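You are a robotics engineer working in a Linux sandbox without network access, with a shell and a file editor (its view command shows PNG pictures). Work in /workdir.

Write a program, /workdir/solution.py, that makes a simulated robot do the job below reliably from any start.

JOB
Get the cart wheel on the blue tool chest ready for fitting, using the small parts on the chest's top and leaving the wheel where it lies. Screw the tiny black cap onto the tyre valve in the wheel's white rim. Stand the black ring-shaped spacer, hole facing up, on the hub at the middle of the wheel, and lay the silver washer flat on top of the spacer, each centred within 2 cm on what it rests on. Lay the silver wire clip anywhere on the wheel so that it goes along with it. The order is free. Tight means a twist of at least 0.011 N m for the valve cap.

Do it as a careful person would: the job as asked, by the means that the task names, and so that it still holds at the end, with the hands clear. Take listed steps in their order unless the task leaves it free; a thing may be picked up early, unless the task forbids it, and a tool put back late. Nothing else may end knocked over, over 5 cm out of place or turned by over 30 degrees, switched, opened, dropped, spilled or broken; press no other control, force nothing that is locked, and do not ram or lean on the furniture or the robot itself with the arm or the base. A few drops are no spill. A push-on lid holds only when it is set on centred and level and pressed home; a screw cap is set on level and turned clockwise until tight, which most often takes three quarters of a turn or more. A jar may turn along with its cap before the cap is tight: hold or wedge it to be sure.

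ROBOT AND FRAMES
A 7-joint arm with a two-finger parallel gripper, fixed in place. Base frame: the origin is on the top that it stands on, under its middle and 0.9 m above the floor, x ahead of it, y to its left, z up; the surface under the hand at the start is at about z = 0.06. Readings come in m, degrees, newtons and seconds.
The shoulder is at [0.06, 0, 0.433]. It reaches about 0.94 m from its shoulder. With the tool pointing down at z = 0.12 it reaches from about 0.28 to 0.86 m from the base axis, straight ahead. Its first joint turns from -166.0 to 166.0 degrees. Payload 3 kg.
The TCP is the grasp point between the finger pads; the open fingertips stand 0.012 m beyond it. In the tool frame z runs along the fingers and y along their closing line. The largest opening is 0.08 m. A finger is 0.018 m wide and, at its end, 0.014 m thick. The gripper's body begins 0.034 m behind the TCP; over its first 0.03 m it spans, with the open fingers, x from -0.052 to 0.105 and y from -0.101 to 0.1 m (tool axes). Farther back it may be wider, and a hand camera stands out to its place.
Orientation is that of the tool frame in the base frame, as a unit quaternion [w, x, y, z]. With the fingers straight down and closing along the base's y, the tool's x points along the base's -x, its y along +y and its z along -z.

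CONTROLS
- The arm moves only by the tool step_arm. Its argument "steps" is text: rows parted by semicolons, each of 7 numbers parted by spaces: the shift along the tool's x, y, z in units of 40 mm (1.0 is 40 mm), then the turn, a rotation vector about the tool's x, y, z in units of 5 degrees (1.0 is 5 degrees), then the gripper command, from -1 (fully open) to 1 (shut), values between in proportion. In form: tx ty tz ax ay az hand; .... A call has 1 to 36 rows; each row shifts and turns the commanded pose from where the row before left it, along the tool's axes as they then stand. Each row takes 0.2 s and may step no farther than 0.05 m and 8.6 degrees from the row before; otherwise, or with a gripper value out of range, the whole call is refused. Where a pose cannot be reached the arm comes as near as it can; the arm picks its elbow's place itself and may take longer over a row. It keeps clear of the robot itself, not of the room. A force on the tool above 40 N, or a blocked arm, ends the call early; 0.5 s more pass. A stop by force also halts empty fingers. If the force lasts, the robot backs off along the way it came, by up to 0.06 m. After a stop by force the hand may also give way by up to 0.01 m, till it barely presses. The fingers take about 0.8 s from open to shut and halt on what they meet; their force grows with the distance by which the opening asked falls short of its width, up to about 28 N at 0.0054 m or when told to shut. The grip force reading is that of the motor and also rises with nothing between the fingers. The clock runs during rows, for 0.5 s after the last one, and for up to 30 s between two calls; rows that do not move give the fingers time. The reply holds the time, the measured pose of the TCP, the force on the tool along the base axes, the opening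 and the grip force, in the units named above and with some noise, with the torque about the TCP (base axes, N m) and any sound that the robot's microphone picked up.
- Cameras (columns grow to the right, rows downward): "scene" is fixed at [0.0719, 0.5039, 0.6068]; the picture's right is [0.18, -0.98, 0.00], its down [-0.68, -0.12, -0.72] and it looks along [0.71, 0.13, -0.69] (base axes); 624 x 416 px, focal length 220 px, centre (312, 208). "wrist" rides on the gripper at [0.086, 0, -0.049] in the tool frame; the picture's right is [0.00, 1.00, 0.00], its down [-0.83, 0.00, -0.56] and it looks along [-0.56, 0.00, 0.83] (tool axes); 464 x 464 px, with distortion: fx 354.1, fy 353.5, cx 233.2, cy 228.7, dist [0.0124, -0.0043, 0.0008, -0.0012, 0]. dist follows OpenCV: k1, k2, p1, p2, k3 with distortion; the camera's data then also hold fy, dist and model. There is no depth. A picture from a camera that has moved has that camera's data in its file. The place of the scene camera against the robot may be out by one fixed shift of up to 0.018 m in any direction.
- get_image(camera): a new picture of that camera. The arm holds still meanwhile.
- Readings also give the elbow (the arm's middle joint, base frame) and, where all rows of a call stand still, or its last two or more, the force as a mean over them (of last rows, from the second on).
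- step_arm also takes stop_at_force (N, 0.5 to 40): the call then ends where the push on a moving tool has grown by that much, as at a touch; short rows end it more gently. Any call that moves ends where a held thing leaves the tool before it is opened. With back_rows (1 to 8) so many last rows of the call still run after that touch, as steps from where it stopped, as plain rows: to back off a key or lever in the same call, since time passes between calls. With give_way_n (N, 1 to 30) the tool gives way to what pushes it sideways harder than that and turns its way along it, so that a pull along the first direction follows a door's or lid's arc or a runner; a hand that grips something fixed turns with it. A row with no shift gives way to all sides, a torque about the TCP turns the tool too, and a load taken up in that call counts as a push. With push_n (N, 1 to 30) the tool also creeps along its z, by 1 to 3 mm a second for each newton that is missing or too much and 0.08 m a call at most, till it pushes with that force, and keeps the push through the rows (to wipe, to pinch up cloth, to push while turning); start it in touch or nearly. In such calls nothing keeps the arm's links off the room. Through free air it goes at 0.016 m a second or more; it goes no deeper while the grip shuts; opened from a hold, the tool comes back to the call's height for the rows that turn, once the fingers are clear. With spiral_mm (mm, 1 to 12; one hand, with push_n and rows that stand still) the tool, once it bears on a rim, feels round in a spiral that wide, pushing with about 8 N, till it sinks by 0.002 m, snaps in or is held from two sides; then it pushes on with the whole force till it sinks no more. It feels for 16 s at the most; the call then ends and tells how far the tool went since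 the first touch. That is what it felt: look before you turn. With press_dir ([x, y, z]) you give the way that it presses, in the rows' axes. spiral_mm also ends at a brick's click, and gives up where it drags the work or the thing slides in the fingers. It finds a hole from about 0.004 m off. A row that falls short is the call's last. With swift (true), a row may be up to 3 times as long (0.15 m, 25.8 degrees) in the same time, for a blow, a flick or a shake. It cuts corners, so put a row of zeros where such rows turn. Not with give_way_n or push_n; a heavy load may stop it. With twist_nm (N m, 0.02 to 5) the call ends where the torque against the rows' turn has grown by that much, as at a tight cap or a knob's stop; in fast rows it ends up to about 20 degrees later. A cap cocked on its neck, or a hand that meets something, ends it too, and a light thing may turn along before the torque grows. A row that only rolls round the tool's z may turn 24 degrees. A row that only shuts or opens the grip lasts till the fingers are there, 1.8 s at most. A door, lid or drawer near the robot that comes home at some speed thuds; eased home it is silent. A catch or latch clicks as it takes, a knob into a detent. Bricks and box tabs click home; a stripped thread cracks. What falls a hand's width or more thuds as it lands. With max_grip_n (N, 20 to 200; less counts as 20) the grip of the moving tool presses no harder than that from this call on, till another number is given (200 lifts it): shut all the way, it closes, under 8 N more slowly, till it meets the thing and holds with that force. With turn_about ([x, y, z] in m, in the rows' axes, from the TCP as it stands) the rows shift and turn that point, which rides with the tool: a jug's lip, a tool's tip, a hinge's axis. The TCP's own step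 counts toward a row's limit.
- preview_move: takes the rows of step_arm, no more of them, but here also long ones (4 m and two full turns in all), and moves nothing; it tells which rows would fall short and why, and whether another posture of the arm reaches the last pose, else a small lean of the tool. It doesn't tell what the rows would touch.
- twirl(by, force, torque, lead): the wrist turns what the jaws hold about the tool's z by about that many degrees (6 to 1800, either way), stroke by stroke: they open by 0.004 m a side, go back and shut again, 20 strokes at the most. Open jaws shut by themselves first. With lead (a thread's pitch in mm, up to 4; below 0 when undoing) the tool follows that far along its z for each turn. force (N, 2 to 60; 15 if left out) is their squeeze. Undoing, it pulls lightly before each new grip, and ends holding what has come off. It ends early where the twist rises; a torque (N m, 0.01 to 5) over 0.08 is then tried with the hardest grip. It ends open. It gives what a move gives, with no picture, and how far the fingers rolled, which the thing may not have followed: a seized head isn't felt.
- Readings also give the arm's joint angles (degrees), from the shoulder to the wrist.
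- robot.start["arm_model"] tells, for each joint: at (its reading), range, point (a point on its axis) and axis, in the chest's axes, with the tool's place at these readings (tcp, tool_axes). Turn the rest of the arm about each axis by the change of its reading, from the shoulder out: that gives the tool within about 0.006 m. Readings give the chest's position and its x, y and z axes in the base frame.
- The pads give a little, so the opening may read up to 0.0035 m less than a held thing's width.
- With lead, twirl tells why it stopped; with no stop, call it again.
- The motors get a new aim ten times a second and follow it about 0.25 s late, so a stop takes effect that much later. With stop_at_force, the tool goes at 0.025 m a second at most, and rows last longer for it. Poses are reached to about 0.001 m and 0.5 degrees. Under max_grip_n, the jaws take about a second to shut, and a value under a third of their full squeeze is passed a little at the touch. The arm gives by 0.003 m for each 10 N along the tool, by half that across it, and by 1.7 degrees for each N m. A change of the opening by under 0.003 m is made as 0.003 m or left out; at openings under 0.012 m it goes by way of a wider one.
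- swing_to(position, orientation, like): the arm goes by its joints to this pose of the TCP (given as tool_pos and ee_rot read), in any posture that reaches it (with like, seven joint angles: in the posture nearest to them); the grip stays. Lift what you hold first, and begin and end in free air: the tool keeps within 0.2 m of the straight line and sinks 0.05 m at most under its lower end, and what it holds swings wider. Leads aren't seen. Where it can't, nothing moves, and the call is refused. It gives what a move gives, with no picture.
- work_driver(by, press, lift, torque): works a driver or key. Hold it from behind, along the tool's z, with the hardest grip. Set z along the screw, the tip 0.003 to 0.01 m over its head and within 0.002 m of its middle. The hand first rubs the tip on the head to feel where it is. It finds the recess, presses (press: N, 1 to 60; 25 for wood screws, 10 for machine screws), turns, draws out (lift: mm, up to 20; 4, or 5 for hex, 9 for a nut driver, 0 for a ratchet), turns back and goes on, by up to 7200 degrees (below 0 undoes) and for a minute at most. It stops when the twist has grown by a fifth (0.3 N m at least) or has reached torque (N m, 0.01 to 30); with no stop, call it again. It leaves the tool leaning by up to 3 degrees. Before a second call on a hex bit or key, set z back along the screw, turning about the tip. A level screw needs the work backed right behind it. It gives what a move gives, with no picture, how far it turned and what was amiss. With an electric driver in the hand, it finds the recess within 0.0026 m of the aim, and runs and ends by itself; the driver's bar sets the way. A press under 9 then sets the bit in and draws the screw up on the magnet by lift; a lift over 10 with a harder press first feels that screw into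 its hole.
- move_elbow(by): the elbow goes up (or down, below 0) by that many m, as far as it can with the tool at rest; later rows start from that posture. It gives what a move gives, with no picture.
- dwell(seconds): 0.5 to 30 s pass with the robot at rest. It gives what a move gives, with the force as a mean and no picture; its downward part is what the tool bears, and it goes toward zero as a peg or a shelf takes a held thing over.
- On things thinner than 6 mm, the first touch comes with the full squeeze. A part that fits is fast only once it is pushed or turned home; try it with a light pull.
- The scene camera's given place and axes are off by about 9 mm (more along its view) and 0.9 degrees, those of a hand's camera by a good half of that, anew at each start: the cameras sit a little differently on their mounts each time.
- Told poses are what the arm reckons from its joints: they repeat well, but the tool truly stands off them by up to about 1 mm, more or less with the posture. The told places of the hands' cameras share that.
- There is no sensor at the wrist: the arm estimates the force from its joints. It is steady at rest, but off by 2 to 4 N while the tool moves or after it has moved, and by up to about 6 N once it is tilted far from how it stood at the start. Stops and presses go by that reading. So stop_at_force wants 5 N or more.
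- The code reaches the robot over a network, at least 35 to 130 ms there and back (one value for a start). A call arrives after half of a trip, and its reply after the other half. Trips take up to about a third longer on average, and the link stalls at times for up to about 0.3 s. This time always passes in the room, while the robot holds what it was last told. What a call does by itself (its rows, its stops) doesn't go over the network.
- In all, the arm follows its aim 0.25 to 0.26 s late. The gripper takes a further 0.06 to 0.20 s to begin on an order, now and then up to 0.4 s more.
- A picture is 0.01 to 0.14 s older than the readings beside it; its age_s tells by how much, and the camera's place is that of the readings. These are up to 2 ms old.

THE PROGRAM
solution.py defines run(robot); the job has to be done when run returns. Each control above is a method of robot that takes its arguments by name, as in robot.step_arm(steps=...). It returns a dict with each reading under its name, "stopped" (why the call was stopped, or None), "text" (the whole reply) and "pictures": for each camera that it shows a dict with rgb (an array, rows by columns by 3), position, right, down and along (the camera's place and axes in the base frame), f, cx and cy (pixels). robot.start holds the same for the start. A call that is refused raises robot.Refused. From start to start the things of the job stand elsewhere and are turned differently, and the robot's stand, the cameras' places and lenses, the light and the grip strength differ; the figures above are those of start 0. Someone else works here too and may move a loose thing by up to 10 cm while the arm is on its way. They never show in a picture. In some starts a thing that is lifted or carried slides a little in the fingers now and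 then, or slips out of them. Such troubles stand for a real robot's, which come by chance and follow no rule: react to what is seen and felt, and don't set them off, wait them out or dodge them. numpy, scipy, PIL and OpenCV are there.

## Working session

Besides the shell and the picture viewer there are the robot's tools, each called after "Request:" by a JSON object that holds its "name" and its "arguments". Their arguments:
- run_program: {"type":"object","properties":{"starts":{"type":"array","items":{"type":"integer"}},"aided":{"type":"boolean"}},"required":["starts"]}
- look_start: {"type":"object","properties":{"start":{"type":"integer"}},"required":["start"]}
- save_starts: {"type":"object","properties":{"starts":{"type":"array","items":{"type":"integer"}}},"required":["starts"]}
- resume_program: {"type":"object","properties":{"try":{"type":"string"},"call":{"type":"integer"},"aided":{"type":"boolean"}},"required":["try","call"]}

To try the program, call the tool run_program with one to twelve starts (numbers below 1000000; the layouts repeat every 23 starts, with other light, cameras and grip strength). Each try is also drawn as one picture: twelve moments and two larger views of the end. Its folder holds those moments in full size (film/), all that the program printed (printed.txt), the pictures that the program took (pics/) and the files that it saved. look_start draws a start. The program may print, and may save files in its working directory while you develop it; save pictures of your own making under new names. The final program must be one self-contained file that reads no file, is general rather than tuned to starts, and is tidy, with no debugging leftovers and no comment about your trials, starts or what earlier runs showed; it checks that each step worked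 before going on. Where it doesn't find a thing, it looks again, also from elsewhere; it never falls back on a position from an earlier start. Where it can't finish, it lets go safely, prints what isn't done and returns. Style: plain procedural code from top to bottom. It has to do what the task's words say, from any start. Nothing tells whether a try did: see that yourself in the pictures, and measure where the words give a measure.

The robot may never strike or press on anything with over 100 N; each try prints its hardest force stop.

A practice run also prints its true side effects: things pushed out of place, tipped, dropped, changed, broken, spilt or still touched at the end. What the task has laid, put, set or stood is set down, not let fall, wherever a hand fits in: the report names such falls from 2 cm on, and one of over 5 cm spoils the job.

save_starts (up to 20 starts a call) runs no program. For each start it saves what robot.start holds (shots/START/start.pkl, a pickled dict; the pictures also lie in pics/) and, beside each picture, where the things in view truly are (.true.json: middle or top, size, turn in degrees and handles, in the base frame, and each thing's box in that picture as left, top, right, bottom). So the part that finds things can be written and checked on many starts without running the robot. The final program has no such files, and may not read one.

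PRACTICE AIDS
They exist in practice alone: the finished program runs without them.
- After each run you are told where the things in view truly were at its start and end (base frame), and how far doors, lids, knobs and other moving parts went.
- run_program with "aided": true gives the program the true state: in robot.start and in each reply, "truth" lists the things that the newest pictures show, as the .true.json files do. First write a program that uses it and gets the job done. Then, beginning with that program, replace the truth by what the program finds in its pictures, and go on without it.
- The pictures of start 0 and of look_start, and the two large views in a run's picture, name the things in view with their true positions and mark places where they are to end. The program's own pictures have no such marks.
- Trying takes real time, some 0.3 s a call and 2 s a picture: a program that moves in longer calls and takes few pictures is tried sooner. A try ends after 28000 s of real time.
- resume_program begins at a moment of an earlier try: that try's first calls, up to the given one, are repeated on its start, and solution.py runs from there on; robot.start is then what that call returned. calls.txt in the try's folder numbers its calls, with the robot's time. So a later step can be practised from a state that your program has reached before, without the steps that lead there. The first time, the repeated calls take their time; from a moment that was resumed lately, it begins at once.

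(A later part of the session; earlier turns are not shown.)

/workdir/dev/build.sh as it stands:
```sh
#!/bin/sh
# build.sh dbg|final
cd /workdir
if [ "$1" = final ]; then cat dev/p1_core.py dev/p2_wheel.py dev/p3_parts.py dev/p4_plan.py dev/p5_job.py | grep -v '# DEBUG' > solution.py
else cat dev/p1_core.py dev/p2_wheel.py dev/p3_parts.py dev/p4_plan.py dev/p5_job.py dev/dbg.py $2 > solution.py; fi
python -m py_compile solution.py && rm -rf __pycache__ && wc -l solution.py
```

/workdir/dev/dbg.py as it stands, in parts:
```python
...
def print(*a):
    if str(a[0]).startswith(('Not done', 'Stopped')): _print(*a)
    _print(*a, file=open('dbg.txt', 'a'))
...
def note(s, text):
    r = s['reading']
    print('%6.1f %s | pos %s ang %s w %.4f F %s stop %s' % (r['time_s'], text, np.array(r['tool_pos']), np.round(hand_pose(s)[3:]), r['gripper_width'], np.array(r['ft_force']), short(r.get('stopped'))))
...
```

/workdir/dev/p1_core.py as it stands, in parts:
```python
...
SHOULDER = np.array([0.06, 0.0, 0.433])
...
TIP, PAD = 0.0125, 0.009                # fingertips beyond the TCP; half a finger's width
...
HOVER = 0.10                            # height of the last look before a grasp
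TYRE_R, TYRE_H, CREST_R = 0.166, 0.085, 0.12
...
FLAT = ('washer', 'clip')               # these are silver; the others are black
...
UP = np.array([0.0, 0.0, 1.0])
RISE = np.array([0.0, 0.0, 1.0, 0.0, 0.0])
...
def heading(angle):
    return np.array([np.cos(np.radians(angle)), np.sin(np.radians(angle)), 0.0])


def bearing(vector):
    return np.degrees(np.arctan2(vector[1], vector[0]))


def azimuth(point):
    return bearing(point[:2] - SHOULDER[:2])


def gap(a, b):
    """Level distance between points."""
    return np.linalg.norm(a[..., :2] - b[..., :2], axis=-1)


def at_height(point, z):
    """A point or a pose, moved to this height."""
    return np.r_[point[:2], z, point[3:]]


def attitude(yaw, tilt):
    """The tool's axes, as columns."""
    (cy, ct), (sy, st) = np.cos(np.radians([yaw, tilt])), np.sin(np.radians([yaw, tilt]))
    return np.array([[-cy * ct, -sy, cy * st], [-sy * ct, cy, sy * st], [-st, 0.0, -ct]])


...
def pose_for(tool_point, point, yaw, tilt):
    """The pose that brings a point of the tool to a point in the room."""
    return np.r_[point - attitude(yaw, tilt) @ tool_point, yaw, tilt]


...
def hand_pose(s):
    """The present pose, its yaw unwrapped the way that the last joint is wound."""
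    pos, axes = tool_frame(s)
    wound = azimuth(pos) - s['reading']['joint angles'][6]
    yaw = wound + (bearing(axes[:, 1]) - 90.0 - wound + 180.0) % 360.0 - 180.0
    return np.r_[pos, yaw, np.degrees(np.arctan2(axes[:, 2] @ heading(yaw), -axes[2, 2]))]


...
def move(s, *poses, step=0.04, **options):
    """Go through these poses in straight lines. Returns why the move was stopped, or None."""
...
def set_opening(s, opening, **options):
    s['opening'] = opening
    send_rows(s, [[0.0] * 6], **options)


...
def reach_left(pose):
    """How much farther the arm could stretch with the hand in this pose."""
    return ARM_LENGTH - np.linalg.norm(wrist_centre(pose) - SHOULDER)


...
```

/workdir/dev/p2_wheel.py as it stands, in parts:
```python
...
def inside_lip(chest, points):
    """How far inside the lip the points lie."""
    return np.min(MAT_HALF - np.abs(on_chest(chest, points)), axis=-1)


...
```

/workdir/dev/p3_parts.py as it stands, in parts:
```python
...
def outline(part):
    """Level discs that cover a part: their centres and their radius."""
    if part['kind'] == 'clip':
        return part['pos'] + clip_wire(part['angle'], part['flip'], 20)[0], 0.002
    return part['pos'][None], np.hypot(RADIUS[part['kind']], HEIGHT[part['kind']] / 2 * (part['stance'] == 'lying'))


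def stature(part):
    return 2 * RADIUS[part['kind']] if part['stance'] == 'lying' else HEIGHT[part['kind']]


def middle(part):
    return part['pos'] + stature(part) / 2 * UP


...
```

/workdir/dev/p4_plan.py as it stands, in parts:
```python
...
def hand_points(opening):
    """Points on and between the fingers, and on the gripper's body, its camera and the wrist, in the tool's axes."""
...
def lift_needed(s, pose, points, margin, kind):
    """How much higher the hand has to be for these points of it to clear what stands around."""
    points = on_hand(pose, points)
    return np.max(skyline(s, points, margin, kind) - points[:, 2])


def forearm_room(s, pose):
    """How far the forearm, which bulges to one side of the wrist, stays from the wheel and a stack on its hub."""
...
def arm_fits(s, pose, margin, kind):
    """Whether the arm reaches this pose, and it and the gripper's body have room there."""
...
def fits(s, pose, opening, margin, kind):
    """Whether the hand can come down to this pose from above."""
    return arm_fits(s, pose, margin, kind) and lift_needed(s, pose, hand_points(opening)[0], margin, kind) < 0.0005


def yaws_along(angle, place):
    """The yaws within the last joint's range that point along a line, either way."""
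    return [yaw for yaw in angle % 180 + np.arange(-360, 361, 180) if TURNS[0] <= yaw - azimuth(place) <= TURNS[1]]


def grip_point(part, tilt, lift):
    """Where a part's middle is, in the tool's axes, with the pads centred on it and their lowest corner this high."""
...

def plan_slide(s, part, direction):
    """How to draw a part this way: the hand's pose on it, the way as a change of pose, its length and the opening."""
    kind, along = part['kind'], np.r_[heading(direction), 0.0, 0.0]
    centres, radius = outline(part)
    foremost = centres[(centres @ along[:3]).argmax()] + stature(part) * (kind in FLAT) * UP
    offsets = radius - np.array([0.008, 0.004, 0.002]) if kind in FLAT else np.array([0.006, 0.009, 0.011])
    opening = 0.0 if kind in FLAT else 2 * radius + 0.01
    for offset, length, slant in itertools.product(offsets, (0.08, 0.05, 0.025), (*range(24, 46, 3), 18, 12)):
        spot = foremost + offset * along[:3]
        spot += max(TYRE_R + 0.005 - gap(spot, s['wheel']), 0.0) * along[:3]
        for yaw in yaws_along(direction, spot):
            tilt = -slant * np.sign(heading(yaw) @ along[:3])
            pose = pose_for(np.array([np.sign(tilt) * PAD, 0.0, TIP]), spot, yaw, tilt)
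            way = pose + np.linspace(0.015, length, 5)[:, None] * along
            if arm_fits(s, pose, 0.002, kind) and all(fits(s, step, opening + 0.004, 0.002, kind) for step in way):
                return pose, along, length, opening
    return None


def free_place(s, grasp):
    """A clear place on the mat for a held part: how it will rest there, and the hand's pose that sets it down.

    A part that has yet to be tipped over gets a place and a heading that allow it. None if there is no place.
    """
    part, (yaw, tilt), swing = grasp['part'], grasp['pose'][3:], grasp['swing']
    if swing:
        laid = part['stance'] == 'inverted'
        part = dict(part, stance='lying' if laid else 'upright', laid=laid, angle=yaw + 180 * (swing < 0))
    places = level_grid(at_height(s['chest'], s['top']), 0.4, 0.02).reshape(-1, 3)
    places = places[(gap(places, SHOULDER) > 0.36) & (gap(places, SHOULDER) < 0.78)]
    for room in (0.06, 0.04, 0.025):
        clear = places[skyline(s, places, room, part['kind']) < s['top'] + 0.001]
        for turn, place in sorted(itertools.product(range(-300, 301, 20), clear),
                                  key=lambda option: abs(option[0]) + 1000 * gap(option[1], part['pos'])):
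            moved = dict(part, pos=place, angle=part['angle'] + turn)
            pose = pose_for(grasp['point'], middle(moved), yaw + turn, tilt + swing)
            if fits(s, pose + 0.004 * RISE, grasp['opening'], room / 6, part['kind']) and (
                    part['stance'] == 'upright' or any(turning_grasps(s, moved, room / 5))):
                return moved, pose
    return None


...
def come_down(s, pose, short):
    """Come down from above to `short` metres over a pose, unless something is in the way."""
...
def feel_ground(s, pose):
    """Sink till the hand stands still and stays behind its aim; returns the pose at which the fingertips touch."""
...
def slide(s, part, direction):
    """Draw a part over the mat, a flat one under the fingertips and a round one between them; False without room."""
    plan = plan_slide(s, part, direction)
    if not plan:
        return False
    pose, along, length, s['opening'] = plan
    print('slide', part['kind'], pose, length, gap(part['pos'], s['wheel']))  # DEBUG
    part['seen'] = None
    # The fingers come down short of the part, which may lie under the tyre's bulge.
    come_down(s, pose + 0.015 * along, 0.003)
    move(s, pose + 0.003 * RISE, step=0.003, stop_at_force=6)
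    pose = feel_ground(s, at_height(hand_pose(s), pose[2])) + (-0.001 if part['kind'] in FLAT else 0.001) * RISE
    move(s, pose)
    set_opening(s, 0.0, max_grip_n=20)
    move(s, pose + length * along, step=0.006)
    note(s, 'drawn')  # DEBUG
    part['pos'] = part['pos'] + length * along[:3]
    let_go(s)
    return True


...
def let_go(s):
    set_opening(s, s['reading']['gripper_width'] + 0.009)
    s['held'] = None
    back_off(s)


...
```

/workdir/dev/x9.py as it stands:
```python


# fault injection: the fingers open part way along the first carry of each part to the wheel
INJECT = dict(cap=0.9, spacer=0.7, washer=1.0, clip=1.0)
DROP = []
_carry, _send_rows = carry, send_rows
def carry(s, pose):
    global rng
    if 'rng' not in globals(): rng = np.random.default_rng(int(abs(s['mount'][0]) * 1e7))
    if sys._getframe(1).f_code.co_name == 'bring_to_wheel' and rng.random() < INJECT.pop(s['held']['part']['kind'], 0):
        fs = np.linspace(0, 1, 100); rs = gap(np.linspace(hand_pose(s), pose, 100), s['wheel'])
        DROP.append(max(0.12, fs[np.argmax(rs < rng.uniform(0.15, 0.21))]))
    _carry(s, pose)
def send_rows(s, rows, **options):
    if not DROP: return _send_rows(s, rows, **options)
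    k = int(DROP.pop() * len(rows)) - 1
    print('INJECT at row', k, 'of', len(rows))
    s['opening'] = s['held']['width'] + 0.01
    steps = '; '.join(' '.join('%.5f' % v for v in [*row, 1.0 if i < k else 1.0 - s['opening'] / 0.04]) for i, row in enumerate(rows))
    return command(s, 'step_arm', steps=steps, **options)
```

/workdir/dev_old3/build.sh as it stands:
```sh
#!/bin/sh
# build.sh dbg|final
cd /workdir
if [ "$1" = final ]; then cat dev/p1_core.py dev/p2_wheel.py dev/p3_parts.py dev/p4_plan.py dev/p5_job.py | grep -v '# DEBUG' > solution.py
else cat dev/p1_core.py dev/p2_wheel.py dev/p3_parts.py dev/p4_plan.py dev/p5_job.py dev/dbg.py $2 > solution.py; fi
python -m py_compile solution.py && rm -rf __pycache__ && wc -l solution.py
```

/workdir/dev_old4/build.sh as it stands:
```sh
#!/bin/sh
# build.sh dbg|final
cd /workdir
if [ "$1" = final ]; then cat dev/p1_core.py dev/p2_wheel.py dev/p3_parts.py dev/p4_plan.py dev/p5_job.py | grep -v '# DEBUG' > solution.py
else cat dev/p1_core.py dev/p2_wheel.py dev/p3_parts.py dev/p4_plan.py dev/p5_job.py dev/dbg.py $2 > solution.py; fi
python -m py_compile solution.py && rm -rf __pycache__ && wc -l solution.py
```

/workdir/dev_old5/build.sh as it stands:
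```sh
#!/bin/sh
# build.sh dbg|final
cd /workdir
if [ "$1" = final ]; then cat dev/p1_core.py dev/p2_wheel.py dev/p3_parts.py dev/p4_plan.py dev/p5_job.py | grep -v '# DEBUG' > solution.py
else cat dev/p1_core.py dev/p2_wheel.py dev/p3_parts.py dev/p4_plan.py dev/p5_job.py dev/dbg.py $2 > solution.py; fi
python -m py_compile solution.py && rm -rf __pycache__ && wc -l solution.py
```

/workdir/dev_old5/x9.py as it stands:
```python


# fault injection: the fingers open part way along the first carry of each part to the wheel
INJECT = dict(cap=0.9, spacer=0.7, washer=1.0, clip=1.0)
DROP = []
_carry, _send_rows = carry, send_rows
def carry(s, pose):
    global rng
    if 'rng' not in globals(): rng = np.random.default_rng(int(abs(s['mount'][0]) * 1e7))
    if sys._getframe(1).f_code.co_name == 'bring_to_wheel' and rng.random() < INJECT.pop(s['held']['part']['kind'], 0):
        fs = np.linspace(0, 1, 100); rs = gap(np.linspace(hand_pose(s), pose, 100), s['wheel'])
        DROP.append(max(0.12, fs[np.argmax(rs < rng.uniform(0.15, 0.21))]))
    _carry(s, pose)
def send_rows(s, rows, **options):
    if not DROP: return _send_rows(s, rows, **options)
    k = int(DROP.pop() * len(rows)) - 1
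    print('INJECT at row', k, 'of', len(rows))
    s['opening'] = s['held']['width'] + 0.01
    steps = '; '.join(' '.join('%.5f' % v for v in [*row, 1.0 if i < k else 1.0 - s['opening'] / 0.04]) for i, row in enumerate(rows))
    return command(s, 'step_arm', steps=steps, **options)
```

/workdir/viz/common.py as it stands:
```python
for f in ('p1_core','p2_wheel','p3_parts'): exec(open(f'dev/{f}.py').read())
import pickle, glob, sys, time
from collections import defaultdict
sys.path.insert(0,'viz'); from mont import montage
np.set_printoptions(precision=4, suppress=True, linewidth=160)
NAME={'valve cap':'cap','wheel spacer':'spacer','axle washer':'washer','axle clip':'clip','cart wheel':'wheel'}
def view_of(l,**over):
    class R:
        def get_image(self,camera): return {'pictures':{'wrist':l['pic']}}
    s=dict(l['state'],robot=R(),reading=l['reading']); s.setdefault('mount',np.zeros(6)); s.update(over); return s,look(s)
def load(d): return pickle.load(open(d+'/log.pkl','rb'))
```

```bash
cd /workdir && sh dev/build.sh dbg dev/x9.py
```

```text
1465 solution.py
```

Request:
{"name": "run_program", "arguments": {"starts": [117,118,126,129,122,130,131,132,133,134], "aided": true}}

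```text
start 117: the program ran to its end; ended at 759 s after 296 calls; force stops 0; side effects: none; picture: runs/032_start117/film.png
truly, at the start (base frame, m): cart wheel middle [0.438, 0.354, 0.103], turned 135.0 degrees; wheel spacer middle [0.523, 0.711, 0.071], turned 43.0 degrees; axle washer middle [0.677, 0.591, 0.061], turned 53.0 degrees; axle clip middle [0.671, 0.441, 0.061], turned 135.0 degrees
truly, at the end (base frame, m): cart wheel middle [0.438, 0.353, 0.103], turned 135.0 degrees; wheel spacer middle [0.438, 0.353, 0.154], turned 46.0 degrees; axle washer middle [0.437, 0.353, 0.166], turned 65.0 degrees; axle clip middle [0.513, 0.451, 0.146], turned 52.0 degrees; valve cap middle [0.401, 0.39, 0.132], turned 135.0 degrees; top tool chest drawer middle [0.432, 0.488, -0.03], slid to 0.0 (shut 0.0, open 0.375)
truly, parts that move: top tool chest drawer slides from 0 (shut) to 375 (open) mm: 0 at the start, 0 to 0 on the way, 0 at the end

start 118: the program ran to its end; ended at 862 s after 361 calls; force stops 0; side effects: none; picture: runs/032_start118/film.png
truly, at the start (base frame, m): cart wheel middle [0.422, 0.308, 0.103], turned 108.0 degrees; wheel spacer middle [0.62, 0.558, 0.071], turned 144.0 degrees; axle washer middle [0.69, 0.41, 0.061], turned 146.0 degrees; axle clip middle [0.671, 0.441, 0.061], turned 135.0 degrees
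truly, at the end (base frame, m): cart wheel middle [0.422, 0.307, 0.103], turned 108.0 degrees; wheel spacer middle [0.422, 0.308, 0.154], turned 138.0 degrees; axle washer middle [0.42, 0.303, 0.166], turned 167.0 degrees; axle clip middle [0.532, 0.361, 0.146], turned 28.0 degrees; valve cap middle [0.406, 0.357, 0.132], turned -11.0 degrees; top tool chest drawer middle [0.432, 0.488, -0.03], slid to 0.0 (shut 0.0, open 0.375)
truly, parts that move: top tool chest drawer slides from 0 (shut) to 375 (open) mm: 0 at the start, 0 to 0 on the way, 0 at the end

start 126: the program ran to its end; ended at 856 s after 349 calls; force stops 0; side effects: none; picture: runs/032_start126/film.png
truly, at the start (base frame, m): cart wheel middle [0.402, 0.286, 0.103], turned 63.0 degrees; wheel spacer middle [0.627, 0.549, 0.071], turned 159.0 degrees; axle washer middle [0.666, 0.512, 0.061], turned 42.0 degrees; axle clip middle [0.707, 0.405, 0.061], turned 135.0 degrees
truly, at the end (base frame, m): cart wheel middle [0.401, 0.286, 0.103], turned 63.0 degrees; wheel spacer middle [0.402, 0.286, 0.154], turned 158.0 degrees; axle washer middle [0.401, 0.285, 0.166], turned 39.0 degrees; axle clip middle [0.517, 0.326, 0.146], turned 21.0 degrees; valve cap middle [0.425, 0.332, 0.132], turned 52.0 degrees; top tool chest drawer middle [0.467, 0.452, -0.03], slid to 0.0 (shut 0.0, open 0.375); second tool chest drawer middle [0.467, 0.452, -0.126], slid to 0.0 (shut 0.0, open 0.375)
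truly, parts that move: top tool chest drawer slides from 0 (shut) to 375 (open) mm: 0 at the start, 0 to 0 on the way, 0 at the end; second tool chest drawer slides from 0 (shut) to 375 (open) mm: 0 at the start, 0 to 0 on the way, 0 at the end; third tool chest drawer slides from 0 (shut) to 375 (open) mm: 0 at the start, 0 to 0 on the way, 0 at the end; fourth tool chest drawer slides from 0 (shut) to 375 (open) mm: 0 at the start, 0 to 0 on the way, 0 at the end

start 129: the program ran to its end; ended at 907 s after 372 calls; force stops 0; side effects: none; picture: runs/032_start129/film.png
truly, at the start (base frame, m): cart wheel middle [0.279, -0.398, 0.103], turned 18.0 degrees; wheel spacer middle [0.616, -0.527, 0.071], turned -14.0 degrees; axle washer middle [0.472, -0.574, 0.061], turned 43.0 degrees; axle clip middle [0.44, -0.672, 0.061], turned 45.0 degrees
truly, at the end (base frame, m): cart wheel middle [0.279, -0.398, 0.103], turned 18.0 degrees; wheel spacer middle [0.279, -0.399, 0.154], turned -28.0 degrees; axle washer middle [0.278, -0.397, 0.166], turned 43.0 degrees; axle clip middle [0.338, -0.505, 0.146], turned -59.0 degrees; valve cap middle [0.329, -0.382, 0.132], turned 56.0 degrees
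truly, parts that move: top tool chest drawer slides from 0 (shut) to 375 (open) mm: 0 at the start, 0 to 0 on the way, 0 at the end

start 122: the program ran to its end; ended at 1403 s after 593 calls; force stops 0; side effects: axle clip was dropped, not set down; axle clip was let fall 5 cm into its place; picture: runs/032_start122/film.png
truly, at the start (base frame, m): cart wheel middle [0.513, 0.288, 0.103], turned 47.0 degrees; wheel spacer middle [0.537, 0.55, 0.071], turned -46.0 degrees; axle washer middle [0.671, 0.576, 0.061], turned 37.0 degrees; axle clip middle [0.707, 0.405, 0.061], turned 135.0 degrees
truly, at the end (base frame, m): cart wheel middle [0.513, 0.288, 0.103], turned 47.0 degrees; wheel spacer middle [0.514, 0.289, 0.154], turned -47.0 degrees; axle washer middle [0.514, 0.29, 0.166], turned 36.0 degrees; valve cap middle [0.548, 0.327, 0.132], turned -129.0 degrees; top tool chest drawer middle [0.467, 0.452, -0.03], slid to 0.0 (shut 0.0, open 0.375); second tool chest drawer middle [0.467, 0.452, -0.126], slid to 0.0 (shut 0.0, open 0.375)
truly, parts that move: top tool chest drawer slides from 0 (shut) to 375 (open) mm: 0 at the start, 0 to 0 on the way, 0 at the end; second tool chest drawer slides from 0 (shut) to 375 (open) mm: 0 at the start, 0 to 0 on the way, 0 at the end; third tool chest drawer slides from 0 (shut) to 375 (open) mm: 0 at the start, 0 to 0 on the way, 0 at the end; fourth tool chest drawer slides from 0 (shut) to 375 (open) mm: 0 at the start, 0 to 0 on the way, 0 at the end
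Not done: the clip is not in its place (there is no room to grip it).

start 130: the program ran to its end; ended at 1217 s after 502 calls; force stops 0; side effects: none; picture: runs/032_start130/film.png
truly, at the start (base frame, m): cart wheel middle [0.439, -0.176, 0.103], turned 85.0 degrees; wheel spacer middle [0.732, -0.076, 0.071], turned -90.0 degrees; axle washer middle [0.778, -0.234, 0.061], turned -177.0 degrees; axle clip middle [0.736, -0.213, 0.061], turned 90.0 degrees
truly, at the end (base frame, m): cart wheel middle [0.439, -0.176, 0.103], turned 85.0 degrees; wheel spacer middle [0.439, -0.175, 0.154], turned -97.0 degrees; axle washer middle [0.439, -0.176, 0.166], turned -177.0 degrees; axle clip middle [0.557, -0.183, 0.146], turned 176.0 degrees; valve cap middle [0.443, -0.124, 0.132], turned 119.0 degrees; top tool chest drawer middle [0.6, -0.01, -0.03], slid to 0.0 (shut 0.0, open 0.375)
truly, parts that move: top tool chest drawer slides from 0 (shut) to 375 (open) mm: 0 at the start, 0 to 0 on the way, 0 at the end; second tool chest drawer slides from 0 (shut) to 375 (open) mm: 0 at the start, 0 to 0 on the way, 0 at the end; third tool chest drawer slides from 0 (shut) to 375 (open) mm: 0 at the start, 0 to 0 on the way, 0 at the end; fourth tool chest drawer slides from 0 (shut) to 375 (open) mm: 0 at the start, 0 to 0 on the way, 0 at the end

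start 131: the program ran to its end; ended at 763 s after 333 calls; force stops 0; side effects: none; picture: runs/032_start131/film.png
truly, at the start (base frame, m): cart wheel middle [0.415, 0.302, 0.103], turned 13.0 degrees; wheel spacer middle [0.552, 0.631, 0.071], turned 172.0 degrees; axle washer middle [0.645, 0.453, 0.061], turned 101.0 degrees; axle clip middle [0.707, 0.405, 0.061], turned 135.0 degrees
truly, at the end (base frame, m): cart wheel middle [0.415, 0.302, 0.103], turned 13.0 degrees; wheel spacer middle [0.415, 0.301, 0.154], turned 172.0 degrees; axle washer middle [0.415, 0.301, 0.166], turned 105.0 degrees; axle clip middle [0.529, 0.346, 0.146], turned 22.0 degrees; valve cap middle [0.466, 0.314, 0.132], turned 127.0 degrees; top tool chest drawer middle [0.467, 0.452, -0.03], slid to 0.0 (shut 0.0, open 0.375); second tool chest drawer middle [0.467, 0.452, -0.126], slid to 0.0 (shut 0.0, open 0.375)
truly, parts that move: top tool chest drawer slides from 0 (shut) to 375 (open) mm: 0 at the start, 0 to 0 on the way, 0 at the end; second tool chest drawer slides from 0 (shut) to 375 (open) mm: 0 at the start, 0 to 0 on the way, 0 at the end; third tool chest drawer slides from 0 (shut) to 375 (open) mm: 0 at the start, 0 to 0 on the way, 0 at the end; fourth tool chest drawer slides from 0 (shut) to 375 (open) mm: 0 at the start, 0 to 0 on the way, 0 at the end

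start 132: the program ran to its end; ended at 1233 s after 550 calls; force stops 1, the hardest at 40 N; side effects: none; picture: runs/032_start132/film.png
truly, at the start (base frame, m): cart wheel middle [0.448, -0.127, 0.103], turned -37.0 degrees; wheel spacer middle [0.714, -0.042, 0.071], turned 33.0 degrees; axle washer middle [0.726, -0.154, 0.061], turned 65.0 degrees; axle clip middle [0.736, -0.213, 0.061], turned 90.0 degrees
truly, at the end (base frame, m): cart wheel middle [0.448, -0.127, 0.103], turned -37.0 degrees; wheel spacer middle [0.449, -0.128, 0.154], turned 25.0 degrees; axle washer middle [0.448, -0.13, 0.166], turned 64.0 degrees; axle clip middle [0.558, -0.172, 0.146], turned 160.0 degrees; valve cap middle [0.489, -0.158, 0.132], turned -6.0 degrees; top tool chest drawer middle [0.6, -0.01, -0.03], slid to 0.0 (shut 0.0, open 0.375); second tool chest drawer middle [0.6, -0.01, -0.126], slid to 0.0 (shut 0.0, open 0.375)
truly, parts that move: top tool chest drawer slides from 0 (shut) to 375 (open) mm: 0 at the start, 0 to 0 on the way, 0 at the end; second tool chest drawer slides from 0 (shut) to 375 (open) mm: 0 at the start, 0 to 0 on the way, 0 at the end; third tool chest drawer slides from 0 (shut) to 375 (open) mm: 0 at the start, 0 to 0 on the way, 0 at the end; fourth tool chest drawer slides from 0 (shut) to 375 (open) mm: 0 at the start, 0 to 0 on the way, 0 at the end

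start 133: the program ran to its end; ended at 1080 s after 470 calls; force stops 0; side effects: none; picture: runs/032_start133/film.png
truly, at the start (base frame, m): cart wheel middle [0.447, -0.016, 0.103], turned 96.0 degrees; wheel spacer middle [0.782, 0.003, 0.071], turned -145.0 degrees; axle washer middle [0.708, -0.029, 0.061], turned -44.0 degrees; axle clip middle [0.736, -0.163, 0.061], turned 90.0 degrees; valve cap middle [0.71, 0.09, 0.066], turned 90.0 degrees; top tool chest drawer middle [0.6, 0.04, -0.03], slid to 0.0 (shut 0.0, open 0.375)
truly, at the end (base frame, m): cart wheel middle [0.447, -0.016, 0.103], turned 96.0 degrees; wheel spacer middle [0.448, -0.015, 0.154], turned -145.0 degrees; axle washer middle [0.442, -0.014, 0.166], turned -24.0 degrees; axle clip middle [0.555, -0.065, 0.146], turned 158.0 degrees; valve cap middle [0.441, 0.036, 0.132], turned 65.0 degrees; top tool chest drawer middle [0.6, 0.04, -0.03], slid to 0.0 (shut 0.0, open 0.375); second tool chest drawer middle [0.6, 0.04, -0.126], slid to 0.0 (shut 0.0, open 0.375)
truly, parts that move: top tool chest drawer slides from 0 (shut) to 375 (open) mm: 0 at the start, 0 to 0 on the way, 0 at the end; second tool chest drawer slides from 0 (shut) to 375 (open) mm: 0 at the start, 0 to 0 on the way, 0 at the end; third tool chest drawer slides from 0 (shut) to 375 (open) mm: 0 at the start, 0 to 0 on the way, 0 at the end; fourth tool chest drawer slides from 0 (shut) to 375 (open) mm: 0 at the start, 0 to 0 on the way, 0 at the end

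start 134: the program ran to its end; ended at 1034 s after 428 calls; force stops 0; side effects: none; picture: runs/032_start134/film.png
truly, at the start (base frame, m): cart wheel middle [0.453, 0.257, 0.103], turned -170.0 degrees; wheel spacer middle [0.581, 0.518, 0.071], turned 100.0 degrees; axle washer middle [0.676, 0.529, 0.061], turned 59.0 degrees; axle clip middle [0.707, 0.405, 0.061], turned 135.0 degrees; valve cap middle [0.509, 0.566, 0.066], turned 135.0 degrees; top tool chest drawer middle [0.467, 0.452, -0.03], slid to 0.0 (shut 0.0, open 0.375)
truly, at the end (base frame, m): cart wheel middle [0.452, 0.257, 0.103], turned -170.0 degrees; wheel spacer middle [0.453, 0.258, 0.154], turned 100.0 degrees; axle washer middle [0.453, 0.259, 0.166], turned 62.0 degrees; axle clip middle [0.561, 0.314, 0.146], turned 30.0 degrees; valve cap middle [0.401, 0.248, 0.132], turned 54.0 degrees; top tool chest drawer middle [0.467, 0.452, -0.03], slid to 0.0 (shut 0.0, open 0.375); second tool chest drawer middle [0.467, 0.452, -0.126], slid to 0.0 (shut 0.0, open 0.375)
truly, parts that move: top tool chest drawer slides from 0 (shut) to 375 (open) mm: 0 at the start, 0 to 0 on the way, 0 at the end; second tool chest drawer slides from 0 (shut) to 375 (open) mm: 0 at the start, 0 to 0 on the way, 0 at the end; third tool chest drawer slides from 0 (shut) to 375 (open) mm: 0 at the start, 0 to 0 on the way, 0 at the end; fourth tool chest drawer slides from 0 (shut) to 375 (open) mm: 0 at the start, 0 to 0 on the way, 0 at the end
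```

```bash
cd /workdir; grep -n 'FAILED\|examined\|shift\|slide\|INJECT\|drawn' runs/032_start122/dbg.txt | cut -c1-190 | tail -24; grep -o 'clip\[[^]]*\]/[0-9]*/-\?[0-9]*' runs/032_start122/dbg.txt | uniq -c; echo; grep -n -B5 -A4 'STOP.*\(40\|force on\|limit\)' runs/032_start132/dbg.txt | cut -c1-190 | head -40; cat runs/032_start132/printed.txt
```

```text
92:examined [545. 555.   0.] [('spacer', 0.09), ('clip', 0.1), ('washer', 0.06), ('cap', 0.29)] cap lying [536.7 560.8   4.9] 135
97:examined [527. 567.   0.] [('spacer', 0.09), ('clip', 0.1), ('washer', 0.06), ('cap', 0.28)] cap lying [536.4 560.8   4.9] 135
120:shift cap [  0.5322   0.565    0.0752 135.     -48.    ] 76 [-0.0037  0.      0.0113] 0.0095 -> [  0.5435   0.5748   0.0744 135.      28.    ]
131:examined [540. 576.   0.] [('spacer', 0.06), ('clip', 0.06), ('washer', 0.07), ('cap', 0.51)] cap inverted [540.2 578.6   6.1] -7.0
132:shift cap [  0.5344   0.5826   0.0752 145.3096 -48.    ] 76 [-0.002   0.      0.0113] 0.0095 -> [  0.5432   0.5768   0.0739 145.3096  28.    ]
143:examined [546. 577.   0.] [('spacer', 0.09), ('clip', 0.11), ('washer', 0.07), ('cap', 0.27)] cap lying [541.4 580.8   4.9] 145
149:examined [520. 149.  82.] [('cap', 0.01)] cap lying [523.6 138.6  86.9] 15
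154:examined [435. 175.  83.] [('cap', 0.02)] cap lying [444.4 161.9  89.9] 150
183:shift cap [  0.5366   0.5842   0.0752 145.     -48.    ] 76 [-0.0037  0.      0.0113] 0.0095 -> [  0.5444   0.5759   0.0744 145.      28.    ]
194:examined [542. 583.   0.] [('spacer', 0.07), ('clip', 0.06), ('washer', 0.04), ('cap', 0.34)] cap upright [539.2 580.3   6.1] -7.0
225:slide washer [  0.6687   0.5745   0.0772 223.343  -24.    ] 0.08 0.32884028533883436
228: 989.0 drawn | pos [0.609  0.5208 0.0772] ang [223. -24.] w 0.0000 F [0.3 3.6 2.2] stop None
234:examined [617. 526.   0.] [('clip', 0.19), ('washer', 0.84)] washer upright [615.7 526.3   1.1] -7.0
238:INJECT at row 1 of 10
239:1036.8 FAILED washer it is not in the fingers | pos [0.5133 0.2897 0.1855] ang [223.   0.] w 0.0403 F [-0.4  1.6 -1.3] stop None
251:examined [612. 513.   0.] [('clip', 0.19), ('washer', 0.87)] washer upright [610.9 514.3   1.1] -7.0
269:INJECT at row 3 of 16
270:1150.5 FAILED clip it is not in the fingers | pos [0.6172 0.3499 0.167 ] ang [121.   4.] w 0.0224 F [-0.9 -0.1 -1.8] stop None
282:examined [699. 385.   0.] [('clip', 0.78)] clip upright [683.2 380.3   1.4] 12
283:1197.0 FAILED clip there is no room to grip it | pos [0.6984 0.3871 0.173 ] ang [-59.  -5.] w 0.0802 F [-1.   0.8 -1.2] stop None
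295:examined [699. 385.   0.] [('clip', 0.74)] clip upright [683.2 379.8   1.4] 13
296:1274.4 FAILED clip there is no room to grip it | pos [0.6986 0.3858 0.1726] ang [-59.  -5.] w 0.0802 F [ 0.   1.1 -0.8] stop None
308:examined [699. 385.   0.] [('clip', 0.79)] clip upright [682.9 380.1   1.4] 12
309:1352.2 FAILED clip there is no room to grip it | pos [0.6987 0.3863 0.1731] ang [-59.  -5.] w 0.0802 F [-0.8  1.5 -0.4] stop None
     31 clip[707 405   1]/90/135
     10 clip[686 382   1]/90/102

245-slide clip [  0.6247  -0.1657   0.0782 161.4693  27.    ] 0.08 0.18102670133646453
246-feel 0.0 -0.0005 1.4
247-feel 0.0015 -0.0015 0.7
248-feel 0.003 -0.0026 1.8
249-feel 0.0045 -0.0031 4.3
250:  1096.9 step_arm STOP row 12: the force on the tool passed its limit at 40 N (the readings a {}
251-1096.9 drawn | pos [ 0.6814 -0.184   0.0752] ang [161.  27.] w 0.0000 F [0.4 0.7 1.6] stop row 12: the force on the tool passed its limit at 40 N (the readings a
252-LOOK 123 likely_places t=1101
253-SEEN 124 examine t=1106 spacer[ 449 -128   94]/0/25 clip[ 665 -207    1]/90/130
254-LOOK 125 examine t=1110
```

```bash
cd /workdir && for k in 130 132 133; do echo == $k; grep 'FAILED\|^shift\|^slide\|INJECT' runs/032_start$k/dbg.txt | cut -c1-150; done
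```

```text
== 130
INJECT at row 4 of 12
  71.4 FAILED cap it is not in the fingers | pos [ 0.4436 -0.1248  0.1556] ang [184.  -0.] w 0.0195 F [-1.5 -1.3  0.8] stop None
shift cap [  0.634   -0.0445   0.0744  30.     -12.    ] 0 [-0.0012  0.      0.0093] 0.012 -> [  0.66    -0.0107   0.0744  30.     -12.    ]
shift cap [  0.6567  -0.0059   0.0753 118.     -48.    ] 76 [-0.0037  0.      0.0113] 0.0095 -> [ 0.6805 -0.0196  0.0745 98.     28.    ]
INJECT at row 4 of 12
 454.0 FAILED spacer it is not in the fingers | pos [ 0.4391 -0.1774  0.1646] ang [174.  -0.] w 0.0338 F [-0.4 -0.9  0.7] stop None
INJECT at row 4 of 13
 575.1 FAILED washer it is not in the fingers | pos [ 0.4394 -0.1746  0.1856] ang [161.  -0.] w 0.0397 F [ 0.2 -1.5  0.3] stop None
INJECT at row 8 of 15
 699.6 FAILED clip it is not in the fingers | pos [ 0.5578 -0.1925  0.1653] ang [82.  0.] w 0.0226 F [-0.5 -1.8  0.7] stop None
slide clip [  0.654   -0.2151   0.0776 172.3319  18.    ] 0.08 0.20609297052544068
slide clip [  0.6568  -0.2156   0.0776  -7.4816 -18.    ] 0.08 0.20928165829809406
slide clip [  0.6673  -0.2179   0.0776  -7.2134 -18.    ] 0.08 0.2209991515820823
slide clip [  0.677   -0.2192   0.077   -7.0334 -12.    ] 0.08 0.23275147690186665
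slide clip [  0.6815  -0.2202   0.077   -7.14   -12.    ] 0.08 0.23734047273905928
slide clip [  0.6848  -0.2207   0.077   -7.1619 -12.    ] 0.08 0.24062743505261444
slide clip [  0.6899  -0.2219   0.077   -7.0458 -12.    ] 0.08 0.24661229693589923
1092.6 FAILED clip a move was stopped in row 7: the held thing left the tool | pos [ 0.5599 -0.1892  0.1664] ang [83. 18.] w 0.0000 F [ 1.2 -1.8  0.9]
== 132
INJECT at row 4 of 11
  67.5 FAILED cap it is not in the fingers | pos [ 0.4903 -0.1586  0.1546] ang [184.  -0.] w 0.0192 F [ 0.9  1.  -0.4] stop None
slide cap [  0.6256  -0.1315   0.0757 178.7449  30.    ] 0.08 0.17268257317491084
shift cap [  0.7041  -0.1372   0.0757 135.      30.    ] -78 [0.0016 0.     0.0113] 0.0095 -> [  0.7946  -0.0821   0.0727 115.     -48.    ]
shift cap [   0.7948   -0.0964    0.0754 -106.9372  -48.    ] 76 [-0.002   0.      0.0113] 0.0095 -> [   0.8007   -0.0839    0.0741 -106.9372   28.   
shift cap [   0.7939   -0.0926    0.0754 -107.      -48.    ] 76 [-0.0037  0.      0.0113] 0.0095 -> [   0.8011   -0.0825    0.0746 -107.       28.   
INJECT at row 2 of 11
 570.6 FAILED spacer it is not in the fingers | pos [ 0.4474 -0.1271  0.163 ] ang [176.  -0.] w 0.0337 F [1.2 0.5 1.1] stop None
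 644.4 FAILED spacer a move was stopped in row 4: the held thing left the tool | pos [ 0.6106 -0.0737  0.1629] ang [175.  -0.] w 0.0000 F [1.6 0.7 0.2
shift spacer [  0.6746  -0.093    0.075   28.     -18.    ] 0 [0.0005 0.     0.003 ] 0.022 -> [  0.6796  -0.0696   0.075   48.     -18.    ]
shift spacer [  0.6833  -0.0749   0.078  -42.     -48.    ] 76 [-0.      0.      0.0085] 0.024 -> [  0.7356  -0.068    0.0788 -42.      28.    ]
INJECT at row 3 of 11
 855.2 FAILED washer it is not in the fingers | pos [ 0.4487 -0.1287  0.1836] ang [167.  -0.] w 0.0398 F [ 0.7  1.  -0.2] stop None
INJECT at row 11 of 17
 976.0 FAILED clip it is not in the fingers | pos [ 0.5631 -0.1623  0.1646] ang [72. -0.] w 0.0225 F [1.2 1.8 0.3] stop None
slide clip [  0.6095  -0.2046   0.0783 160.9376  30.    ] 0.08 0.1792188854230564
slide clip [  0.6247  -0.1657   0.0782 161.4693  27.    ] 0.08 0.18102670133646453
slide clip [  0.6761  -0.1938   0.077  -19.8062 -12.    ] 0.08 0.23398254690263579
== 133
INJECT at row 4 of 11
  67.7 FAILED cap it is not in the fingers | pos [0.4411 0.0355 0.1563] ang [188.  -0.] w 0.0192 F [ 0.6 -1.8 -2.3] stop None
shift cap [  0.6455   0.0137   0.0756 181.3444  16.    ] 0 [0.0019 0.     0.0096] 0.015181572241547767 -> [  0.6602   0.06     0.0756 201.3444  16.   
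shift cap [  0.665    0.0576   0.0762 -18.     -48.    ] 76 [-0.0037  0.      0.0113] 0.0095 -> [  0.7512   0.0824   0.0754 -18.      28.    ]
shift cap [  0.7575   0.0868   0.0762  86.5238 -48.    ] 76 [-0.002   0.      0.0113] 0.0095 -> [ 0.7389  0.0727  0.0749 86.5238 28.    ]
shift cap [  0.7382   0.0839   0.0762  87.     -48.    ] 76 [-0.0037  0.      0.0113] 0.0095 -> [ 0.7389  0.0712  0.0754 87.     28.    ]
INJECT at row 5 of 13
 538.1 FAILED spacer it is not in the fingers | pos [ 0.4474 -0.0157  0.1661] ang [180.  -0.] w 0.0334 F [ 0.6 -1.5 -1. ] stop None
INJECT at row 3 of 10
 654.5 FAILED washer it is not in the fingers | pos [ 0.4471 -0.0144  0.1842] ang [177.  -0.] w 0.0398 F [ 0.4 -2.9 -1.2] stop None
INJECT at row 11 of 18
 774.0 FAILED clip it is not in the fingers | pos [ 0.5545 -0.07    0.1666] ang [62.  0.] w 0.0227 F [-0.2 -3.6 -0.7] stop None
slide clip [  0.6215  -0.1084   0.0788 155.9736  24.    ] 0.08 0.1870996780192564
slide clip [  0.6293  -0.1134   0.0788 -23.6855 -24.    ] 0.08 0.19834683898199287
slide clip [  0.6418  -0.1187   0.0788 -23.035  -24.    ] 0.08 0.2144912436711865
slide clip [  0.6739  -0.1326   0.0784 -23.0888 -18.    ] 0.08 0.25099401879306643
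```

```bash
cd /workdir && for k in 130 132 133; do grep -o 'clip\[[^]]*\]/[0-9]*/-\?[0-9]*' runs/032_start$k/dbg.txt | uniq | tr '\n' ' '; echo; done; cat > /tmp/q.py <<'EOF'
exec(open('viz/common.py').read()); exec(open('dev/p4_plan.py').read())
L=load('runs/032_start122')
s=dict(L[-1]['state']); print(s['parts'].keys(), s['blocked'], s['wheel'])
p=dict(kind='clip',pos=np.array([.6832,.3803,s['top']]),stance='upright',angle=12,flip=1)
print(inside_lip(s['chest'],p['pos']), gap(p['pos'],s['wheel']), gap(p['pos'],SHOULDER), azimuth(p['pos']))
for yaw in (12,192):
  for tilt in range(-20,21,4):
    for shift in (-.008,.008):
      pt=grip_point(p,tilt,0)+shift*attitude(0,tilt)[0]; pose=pose_for(pt,middle(p),yaw,tilt)
      f,b=hand_points(.018)
      print(yaw,tilt,shift,'reach %.3f %.3f fore %.3f fing %.4f body %.4f'%(reach_left(pose),reach_left(pose+HOVER*RISE),forearm_room(s,pose),lift_needed(s,pose,f,0,'clip'),lift_needed(s,pose,b,0,'clip')))
EOF
python /tmp/q.py
```

```text
clip[ 736 -213    1]/90/90 clip[ 646 -205    1]/90/42 clip[ 650 -205    1]/90/40 clip[ 661 -206    1]/90/35 clip[ 673 -206    1]/90/33 clip[ 677 -207    1]/90/33 clip[ 681 -208    1]/90/32 clip[ 687 -208    1]/90/29 clip[ 695 -211    1]/90/33 clip[ 723 -197    1]/90/134 clip[ 557 -183   86]/90/176 
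clip[ 736 -213    1]/90/90 clip[ 621 -188    8]/91/80 clip[ 617 -186    1]/90/159 clip[ 665 -207    1]/90/130 clip[ 739 -236    1]/90/128 clip[ 558 -172   86]/90/160 
clip[ 736 -163    1]/90/90 clip[617 -96   1]/90/-157 clip[628 -99   1]/90/-166 clip[ 643 -104    1]/90/-173 clip[ 676 -118    1]/90/-172 clip[ 686 -121    1]/90/-175 clip[555 -65  86]/90/158 
dict_keys(['spacer', 'washer', 'clip']) [] [0.5134 0.2889 0.0601]
0.11719666696601326 0.19288109882973373 0.7300728251345888 31.3931067998704
12 -20 -0.008 reach -0.013 -0.001 fore 0.087 fing 0.0000 body 0.0126
12 -20 0.008 reach 0.002 0.014 fore 0.083 fing 0.0500 body 0.0126
12 -16 -0.008 reach 0.001 0.014 fore 0.082 fing 0.0000 body 0.0171
12 -16 0.008 reach 0.016 0.029 fore 0.079 fing 0.0502 body 0.0171
12 -12 -0.008 reach 0.015 0.028 fore 0.076 fing 0.0000 body 0.0221
12 -12 0.008 reach 0.030 0.043 fore 0.075 fing 0.0000 body 0.0221
12 -8 -0.008 reach 0.027 0.041 fore 0.071 fing 0.0000 body 0.0273
12 -8 0.008 reach 0.042 0.056 fore 0.072 fing 0.0000 body 0.0273
12 -4 -0.008 reach 0.040 0.054 fore 0.067 fing -0.0000 body 0.0328
12 -4 0.008 reach 0.055 0.069 fore 0.066 fing -0.0000 body 0.0328
12 0 -0.008 reach 0.052 0.068 fore 0.061 fing 0.0000 body 0.0385
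12 0 0.008 reach 0.067 0.083 fore 0.058 fing 0.0000 body 0.0385
12 4 -0.008 reach 0.064 0.080 fore 0.053 fing -0.0000 body 0.0432
12 4 0.008 reach 0.078 0.095 fore 0.051 fing 0.0086 body 0.0432
12 8 -0.008 reach 0.074 0.092 fore 0.045 fing 0.0000 body 0.0481
12 8 0.008 reach 0.089 0.107 fore 0.043 fing 0.0164 body 0.0481
12 12 -0.008 reach 0.083 0.102 fore 0.038 fing 0.0000 body 0.0532
12 12 0.008 reach 0.097 0.117 fore 0.032 fing 0.0175 body 0.0532
12 16 -0.008 reach 0.092 0.113 fore 0.026 fing 0.0000 body 0.0585
12 16 0.008 reach 0.106 0.128 fore 0.019 fing 0.0230 body 0.0585
12 20 -0.008 reach 0.100 0.123 fore 0.012 fing 0.0000 body 0.0639
12 20 0.008 reach 0.114 0.138 fore 0.007 fing 0.0262 body 0.0639
192 -20 -0.008 reach 0.114 0.138 fore 0.007 fing 0.0262 body 0.0477
192 -20 0.008 reach 0.100 0.123 fore 0.012 fing 0.0000 body 0.0466
192 -16 -0.008 reach 0.106 0.128 fore 0.019 fing 0.0230 body 0.0442
192 -16 0.008 reach 0.092 0.113 fore 0.026 fing 0.0000 body 0.0424
192 -12 -0.008 reach 0.097 0.117 fore 0.032 fing 0.0175 body 0.0409
192 -12 0.008 reach 0.083 0.102 fore 0.038 fing 0.0000 body 0.0374
192 -8 -0.008 reach 0.089 0.107 fore 0.043 fing 0.0164 body 0.0385
192 -8 0.008 reach 0.074 0.092 fore 0.045 fing 0.0000 body 0.0332
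192 -4 -0.008 reach 0.078 0.095 fore 0.051 fing 0.0086 body 0.0352
192 -4 0.008 reach 0.064 0.080 fore 0.053 fing -0.0000 body 0.0285
192 0 -0.008 reach 0.067 0.083 fore 0.058 fing 0.0000 body 0.0319
192 0 0.008 reach 0.052 0.068 fore 0.061 fing 0.0000 body 0.0234
192 4 -0.008 reach 0.055 0.069 fore 0.066 fing -0.0000 body 0.0274
192 4 0.008 reach 0.040 0.054 fore 0.067 fing -0.0000 body 0.0170
192 8 -0.008 reach 0.042 0.056 fore 0.072 fing 0.0000 body 0.0232
192 8 0.008 reach 0.027 0.041 fore 0.071 fing 0.0000 body 0.0109
192 12 -0.008 reach 0.030 0.043 fore 0.075 fing 0.0000 body 0.0200
192 12 0.008 reach 0.015 0.028 fore 0.076 fing 0.0000 body 0.0058
192 16 -0.008 reach 0.016 0.029 fore 0.079 fing 0.0502 body 0.0159
192 16 0.008 reach 0.001 0.014 fore 0.082 fing 0.0000 body -0.0002
192 20 -0.008 reach 0.002 0.014 fore 0.083 fing 0.0500 body 0.0120
192 20 0.008 reach -0.013 -0.001 fore 0.087 fing 0.0000 body -0.0062
```

```bash
cd /workdir && python - <<'EOF'
p=open('dev/p4_plan.py').read()
old=p[p.index('def plan_slide(s, part'):p.index('def free_place(s, grasp):')]
new='''def plan_slide(s, part, direction):
    """The hand's poses (coming down, on the part, at the end) and its opening for drawing a part about this way."""
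    kind, along = part['kind'], heading(direction)
    centres, radius = outline(part)
    front = np.max((centres - part['pos']) @ along) + radius
    offsets = np.maximum(front - np.array([0.018, 0.011, 0.004]), 0.0) if kind in FLAT else (0.006, 0.009, 0.011)
    opening = 0.0 if kind in FLAT else 2 * radius + 0.01
    for veer, offset, length, slant in itertools.product((0, 70, -70), offsets, (0.08, 0.04), (*range(24, 46, 3), 18, 12)):
        spot = part['pos'] + offset * along + stature(part) * (kind in FLAT) * UP
        short = max(TYRE_R + 0.005 - gap(spot, s['wheel']), 0.0)
        for yaw in yaws_along(direction, spot):
            tilt = -slant * np.sign(heading(yaw) @ along)
            pose = pose_for(np.array([np.sign(tilt) * PAD, 0.0, TIP]), spot + short * along, yaw, tilt)
            start, end = (pose + np.r_[step, 0.0, 0.0] for step in (0.015 * along, length * heading(direction + veer)))
            if arm_fits(s, pose, 0.002, kind) and all(
                    fits(s, step, opening + 0.004, 0.002, kind) for step in np.linspace(start, end, 5)):
                return (start, pose, end), opening
    return None


'''
p=p.replace(old,new)
old=p[p.index("    pose, along, length, s['opening'] = plan"):p.index("    let_go(s)\n    return True")]
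new='''    (start, pose, end), s['opening'] = plan
    print('slide', part['kind'], pose, end - pose, gap(part['pos'], s['wheel']))  # DEBUG
    part.update(seen=None, pos=part['pos'] + (end - pose)[:3])
    # The fingers come down short of the part, which may lie under the tyre's bulge.
    come_down(s, start, 0.003)
    move(s, pose + 0.003 * RISE, step=0.003, stop_at_force=6)
    pose = feel_ground(s, at_height(hand_pose(s), pose[2])) + (-0.001 if part['kind'] in FLAT else 0.001) * RISE
    move(s, pose)
    set_opening(s, 0.0, max_grip_n=20)
    move(s, at_height(end, pose[2]), step=0.006)
    note(s, 'drawn')  # DEBUG
'''
p=p.replace(old,new)
open('dev/p4_plan.py','w').write(p)
EOF
cat > /tmp/q.py <<'EOF'
exec(open('viz/common.py').read()); exec(open('dev/p4_plan.py').read())
L=load('runs/032_start122')
s=dict(L[-1]['state'])
p=dict(kind='clip',pos=np.array([.6832,.3803,s['top']]),stance='upright',angle=12,flip=1)
t=time.time(); print(plan_slide(s,p,bearing(p['pos']-s['wheel'])),time.time()-t)
EOF
python /tmp/q.py; for k in 130 133 132; do echo == $k; grep -n -A2 'FAILED clip it is not' runs/032_start$k/dbg.txt | cut -c1-120; done; grep -n -B3 -A12 '^slide clip' runs/032_start130/dbg.txt | cut -c1-160 | head -40
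```

```text
None 0.04273247718811035
== 130
141: 699.6 FAILED clip it is not in the fingers | pos [ 0.5578 -0.1925  0.1653] ang [82.  0.] w 0.0226 F [-0.5 -1.8  0.7
142-SEEN 71 review t=709 spacer[ 439 -175   94]/0/-97 washer[ 439 -176  106]/0/-177 cap[ 443 -124   72]/0/119
143-LOOK 72 review t=713
== 133
171: 774.0 FAILED clip it is not in the fingers | pos [ 0.5545 -0.07    0.1666] ang [62.  0.] w 0.0227 F [-0.2 -3.6 -0.7
172-SEEN 81 review t=783 spacer[448 -15  94]/0/-145 washer[442 -14 106]/0/-24 cap[441  36  72]/0/65
173-LOOK 82 review t=787
== 132
220: 976.0 FAILED clip it is not in the fingers | pos [ 0.5631 -0.1623  0.1646] ang [72. -0.] w 0.0225 F [1.2 1.8 0.3] s
221-SEEN 109 review t=985 spacer[ 449 -128   94]/0/25 washer[ 448 -130  106]/0/64 cap[ 489 -158   72]/0/-6
222-LOOK 110 review t=989
151-LOOK 78 examine t=746
152-SEEN 79 examine t=751 spacer[ 439 -175   94]/0/-97 washer[ 439 -176  106]/0/-177 clip[ 646 -205    1]/90/42
153-examined [ 656. -216.    0.] [('clip', 0.77)] clip upright [ 643.5 -203.6    1.6] 312
154:slide clip [  0.654   -0.2151   0.0776 172.3319  18.    ] 0.08 0.20609297052544068
155-feel 0.0 0.0004 1.6
156-feel 0.0015 -0.0002 3.8
157- 779.9 drawn | pos [ 0.7335 -0.226   0.0763] ang [172.  18.] w 0.0000 F [-1.4 -1.4 -0.9] stop None
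158-LOOK 80 likely_places t=784
159-SEEN 81 examine t=786 spacer[ 439 -175   94]/0/-97 washer[ 439 -176  106]/0/-177 clip[ 650 -205    1]/90/40
160-LOOK 82 examine t=791
161-SEEN 83 examine t=796 spacer[ 439 -175   94]/0/-97 washer[ 439 -176  106]/0/-177 clip[ 650 -205    1]/90/40
162-LOOK 84 examine t=800
163-examined [ 659. -216.    0.] [('clip', 0.77)] clip upright [ 646.8 -203.4    1.6] 310
164:slide clip [  0.6568  -0.2156   0.0776  -7.4816 -18.    ] 0.08 0.20928165829809406
165-feel 0.0 0.0004 0.3
166-feel 0.0015 -0.0001 2.9
167- 819.8 drawn | pos [ 0.735  -0.2257  0.0757] ang [ -7. -18.] w 0.0000 F [-1.1 -0.9  0.7] stop None
168-LOOK 85 likely_places t=829
169-SEEN 86 examine t=831 spacer[ 439 -175   94]/0/-97 washer[ 439 -176  106]/0/-177 clip[ 661 -206    1]/90/35
170-SEEN 87 examine t=836 spacer[ 439 -175   94]/0/-97 washer[ 439 -176  106]/0/-177 clip[ 661 -206    1]/90/35
171-LOOK 88 examine t=841
172-LOOK 89 examine t=845
173-examined [ 670. -216.    0.] [('clip', 0.77)] clip upright [ 658.5 -203.9    1.6] 305
174:slide clip [  0.6673  -0.2179   0.0776  -7.2134 -18.    ] 0.08 0.2209991515820823
175-feel 0.0 -0.0002 1.6
176-feel 0.0015 -0.0002 5.2
177- 864.6 drawn | pos [ 0.7459 -0.2266  0.0753] ang [ -7. -18.] w 0.0000 F [-0.3 -0.4  1. ] stop None
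178-LOOK 90 likely_places t=874
179-SEEN 91 examine t=876 spacer[ 439 -175   94]/0/-97 washer[ 439 -176  106]/0/-177 clip[ 673 -206    1]/90/33
180-LOOK 92 examine t=881
181-LOOK 93 examine t=886
182-LOOK 94 examine t=891
183-examined [ 680. -218.    0.] [('clip', 0.77)] clip upright [ 670.3 -204.6    1.6] 303
184:slide clip [  0.677   -0.2192   0.077   -7.0334 -12.    ] 0.08 0.23275147690186665
185-feel 0.0 0.0001 0.3
186-feel 0.0015 -0.0002 2.0
187- 910.0 drawn | pos [ 0.7551 -0.2281  0.0756] ang [ -7. -12.] w 0.0000 F [-2.  -1.1  1. ] stop None
188-LOOK 95 likely_places t=919
189-SEEN 96 examine t=921 spacer[ 439 -175   94]/0/-97 washer[ 439 -176  106]/0/-177 clip[ 677 -207    1]/90/33
190-LOOK 97 examine t=926
```

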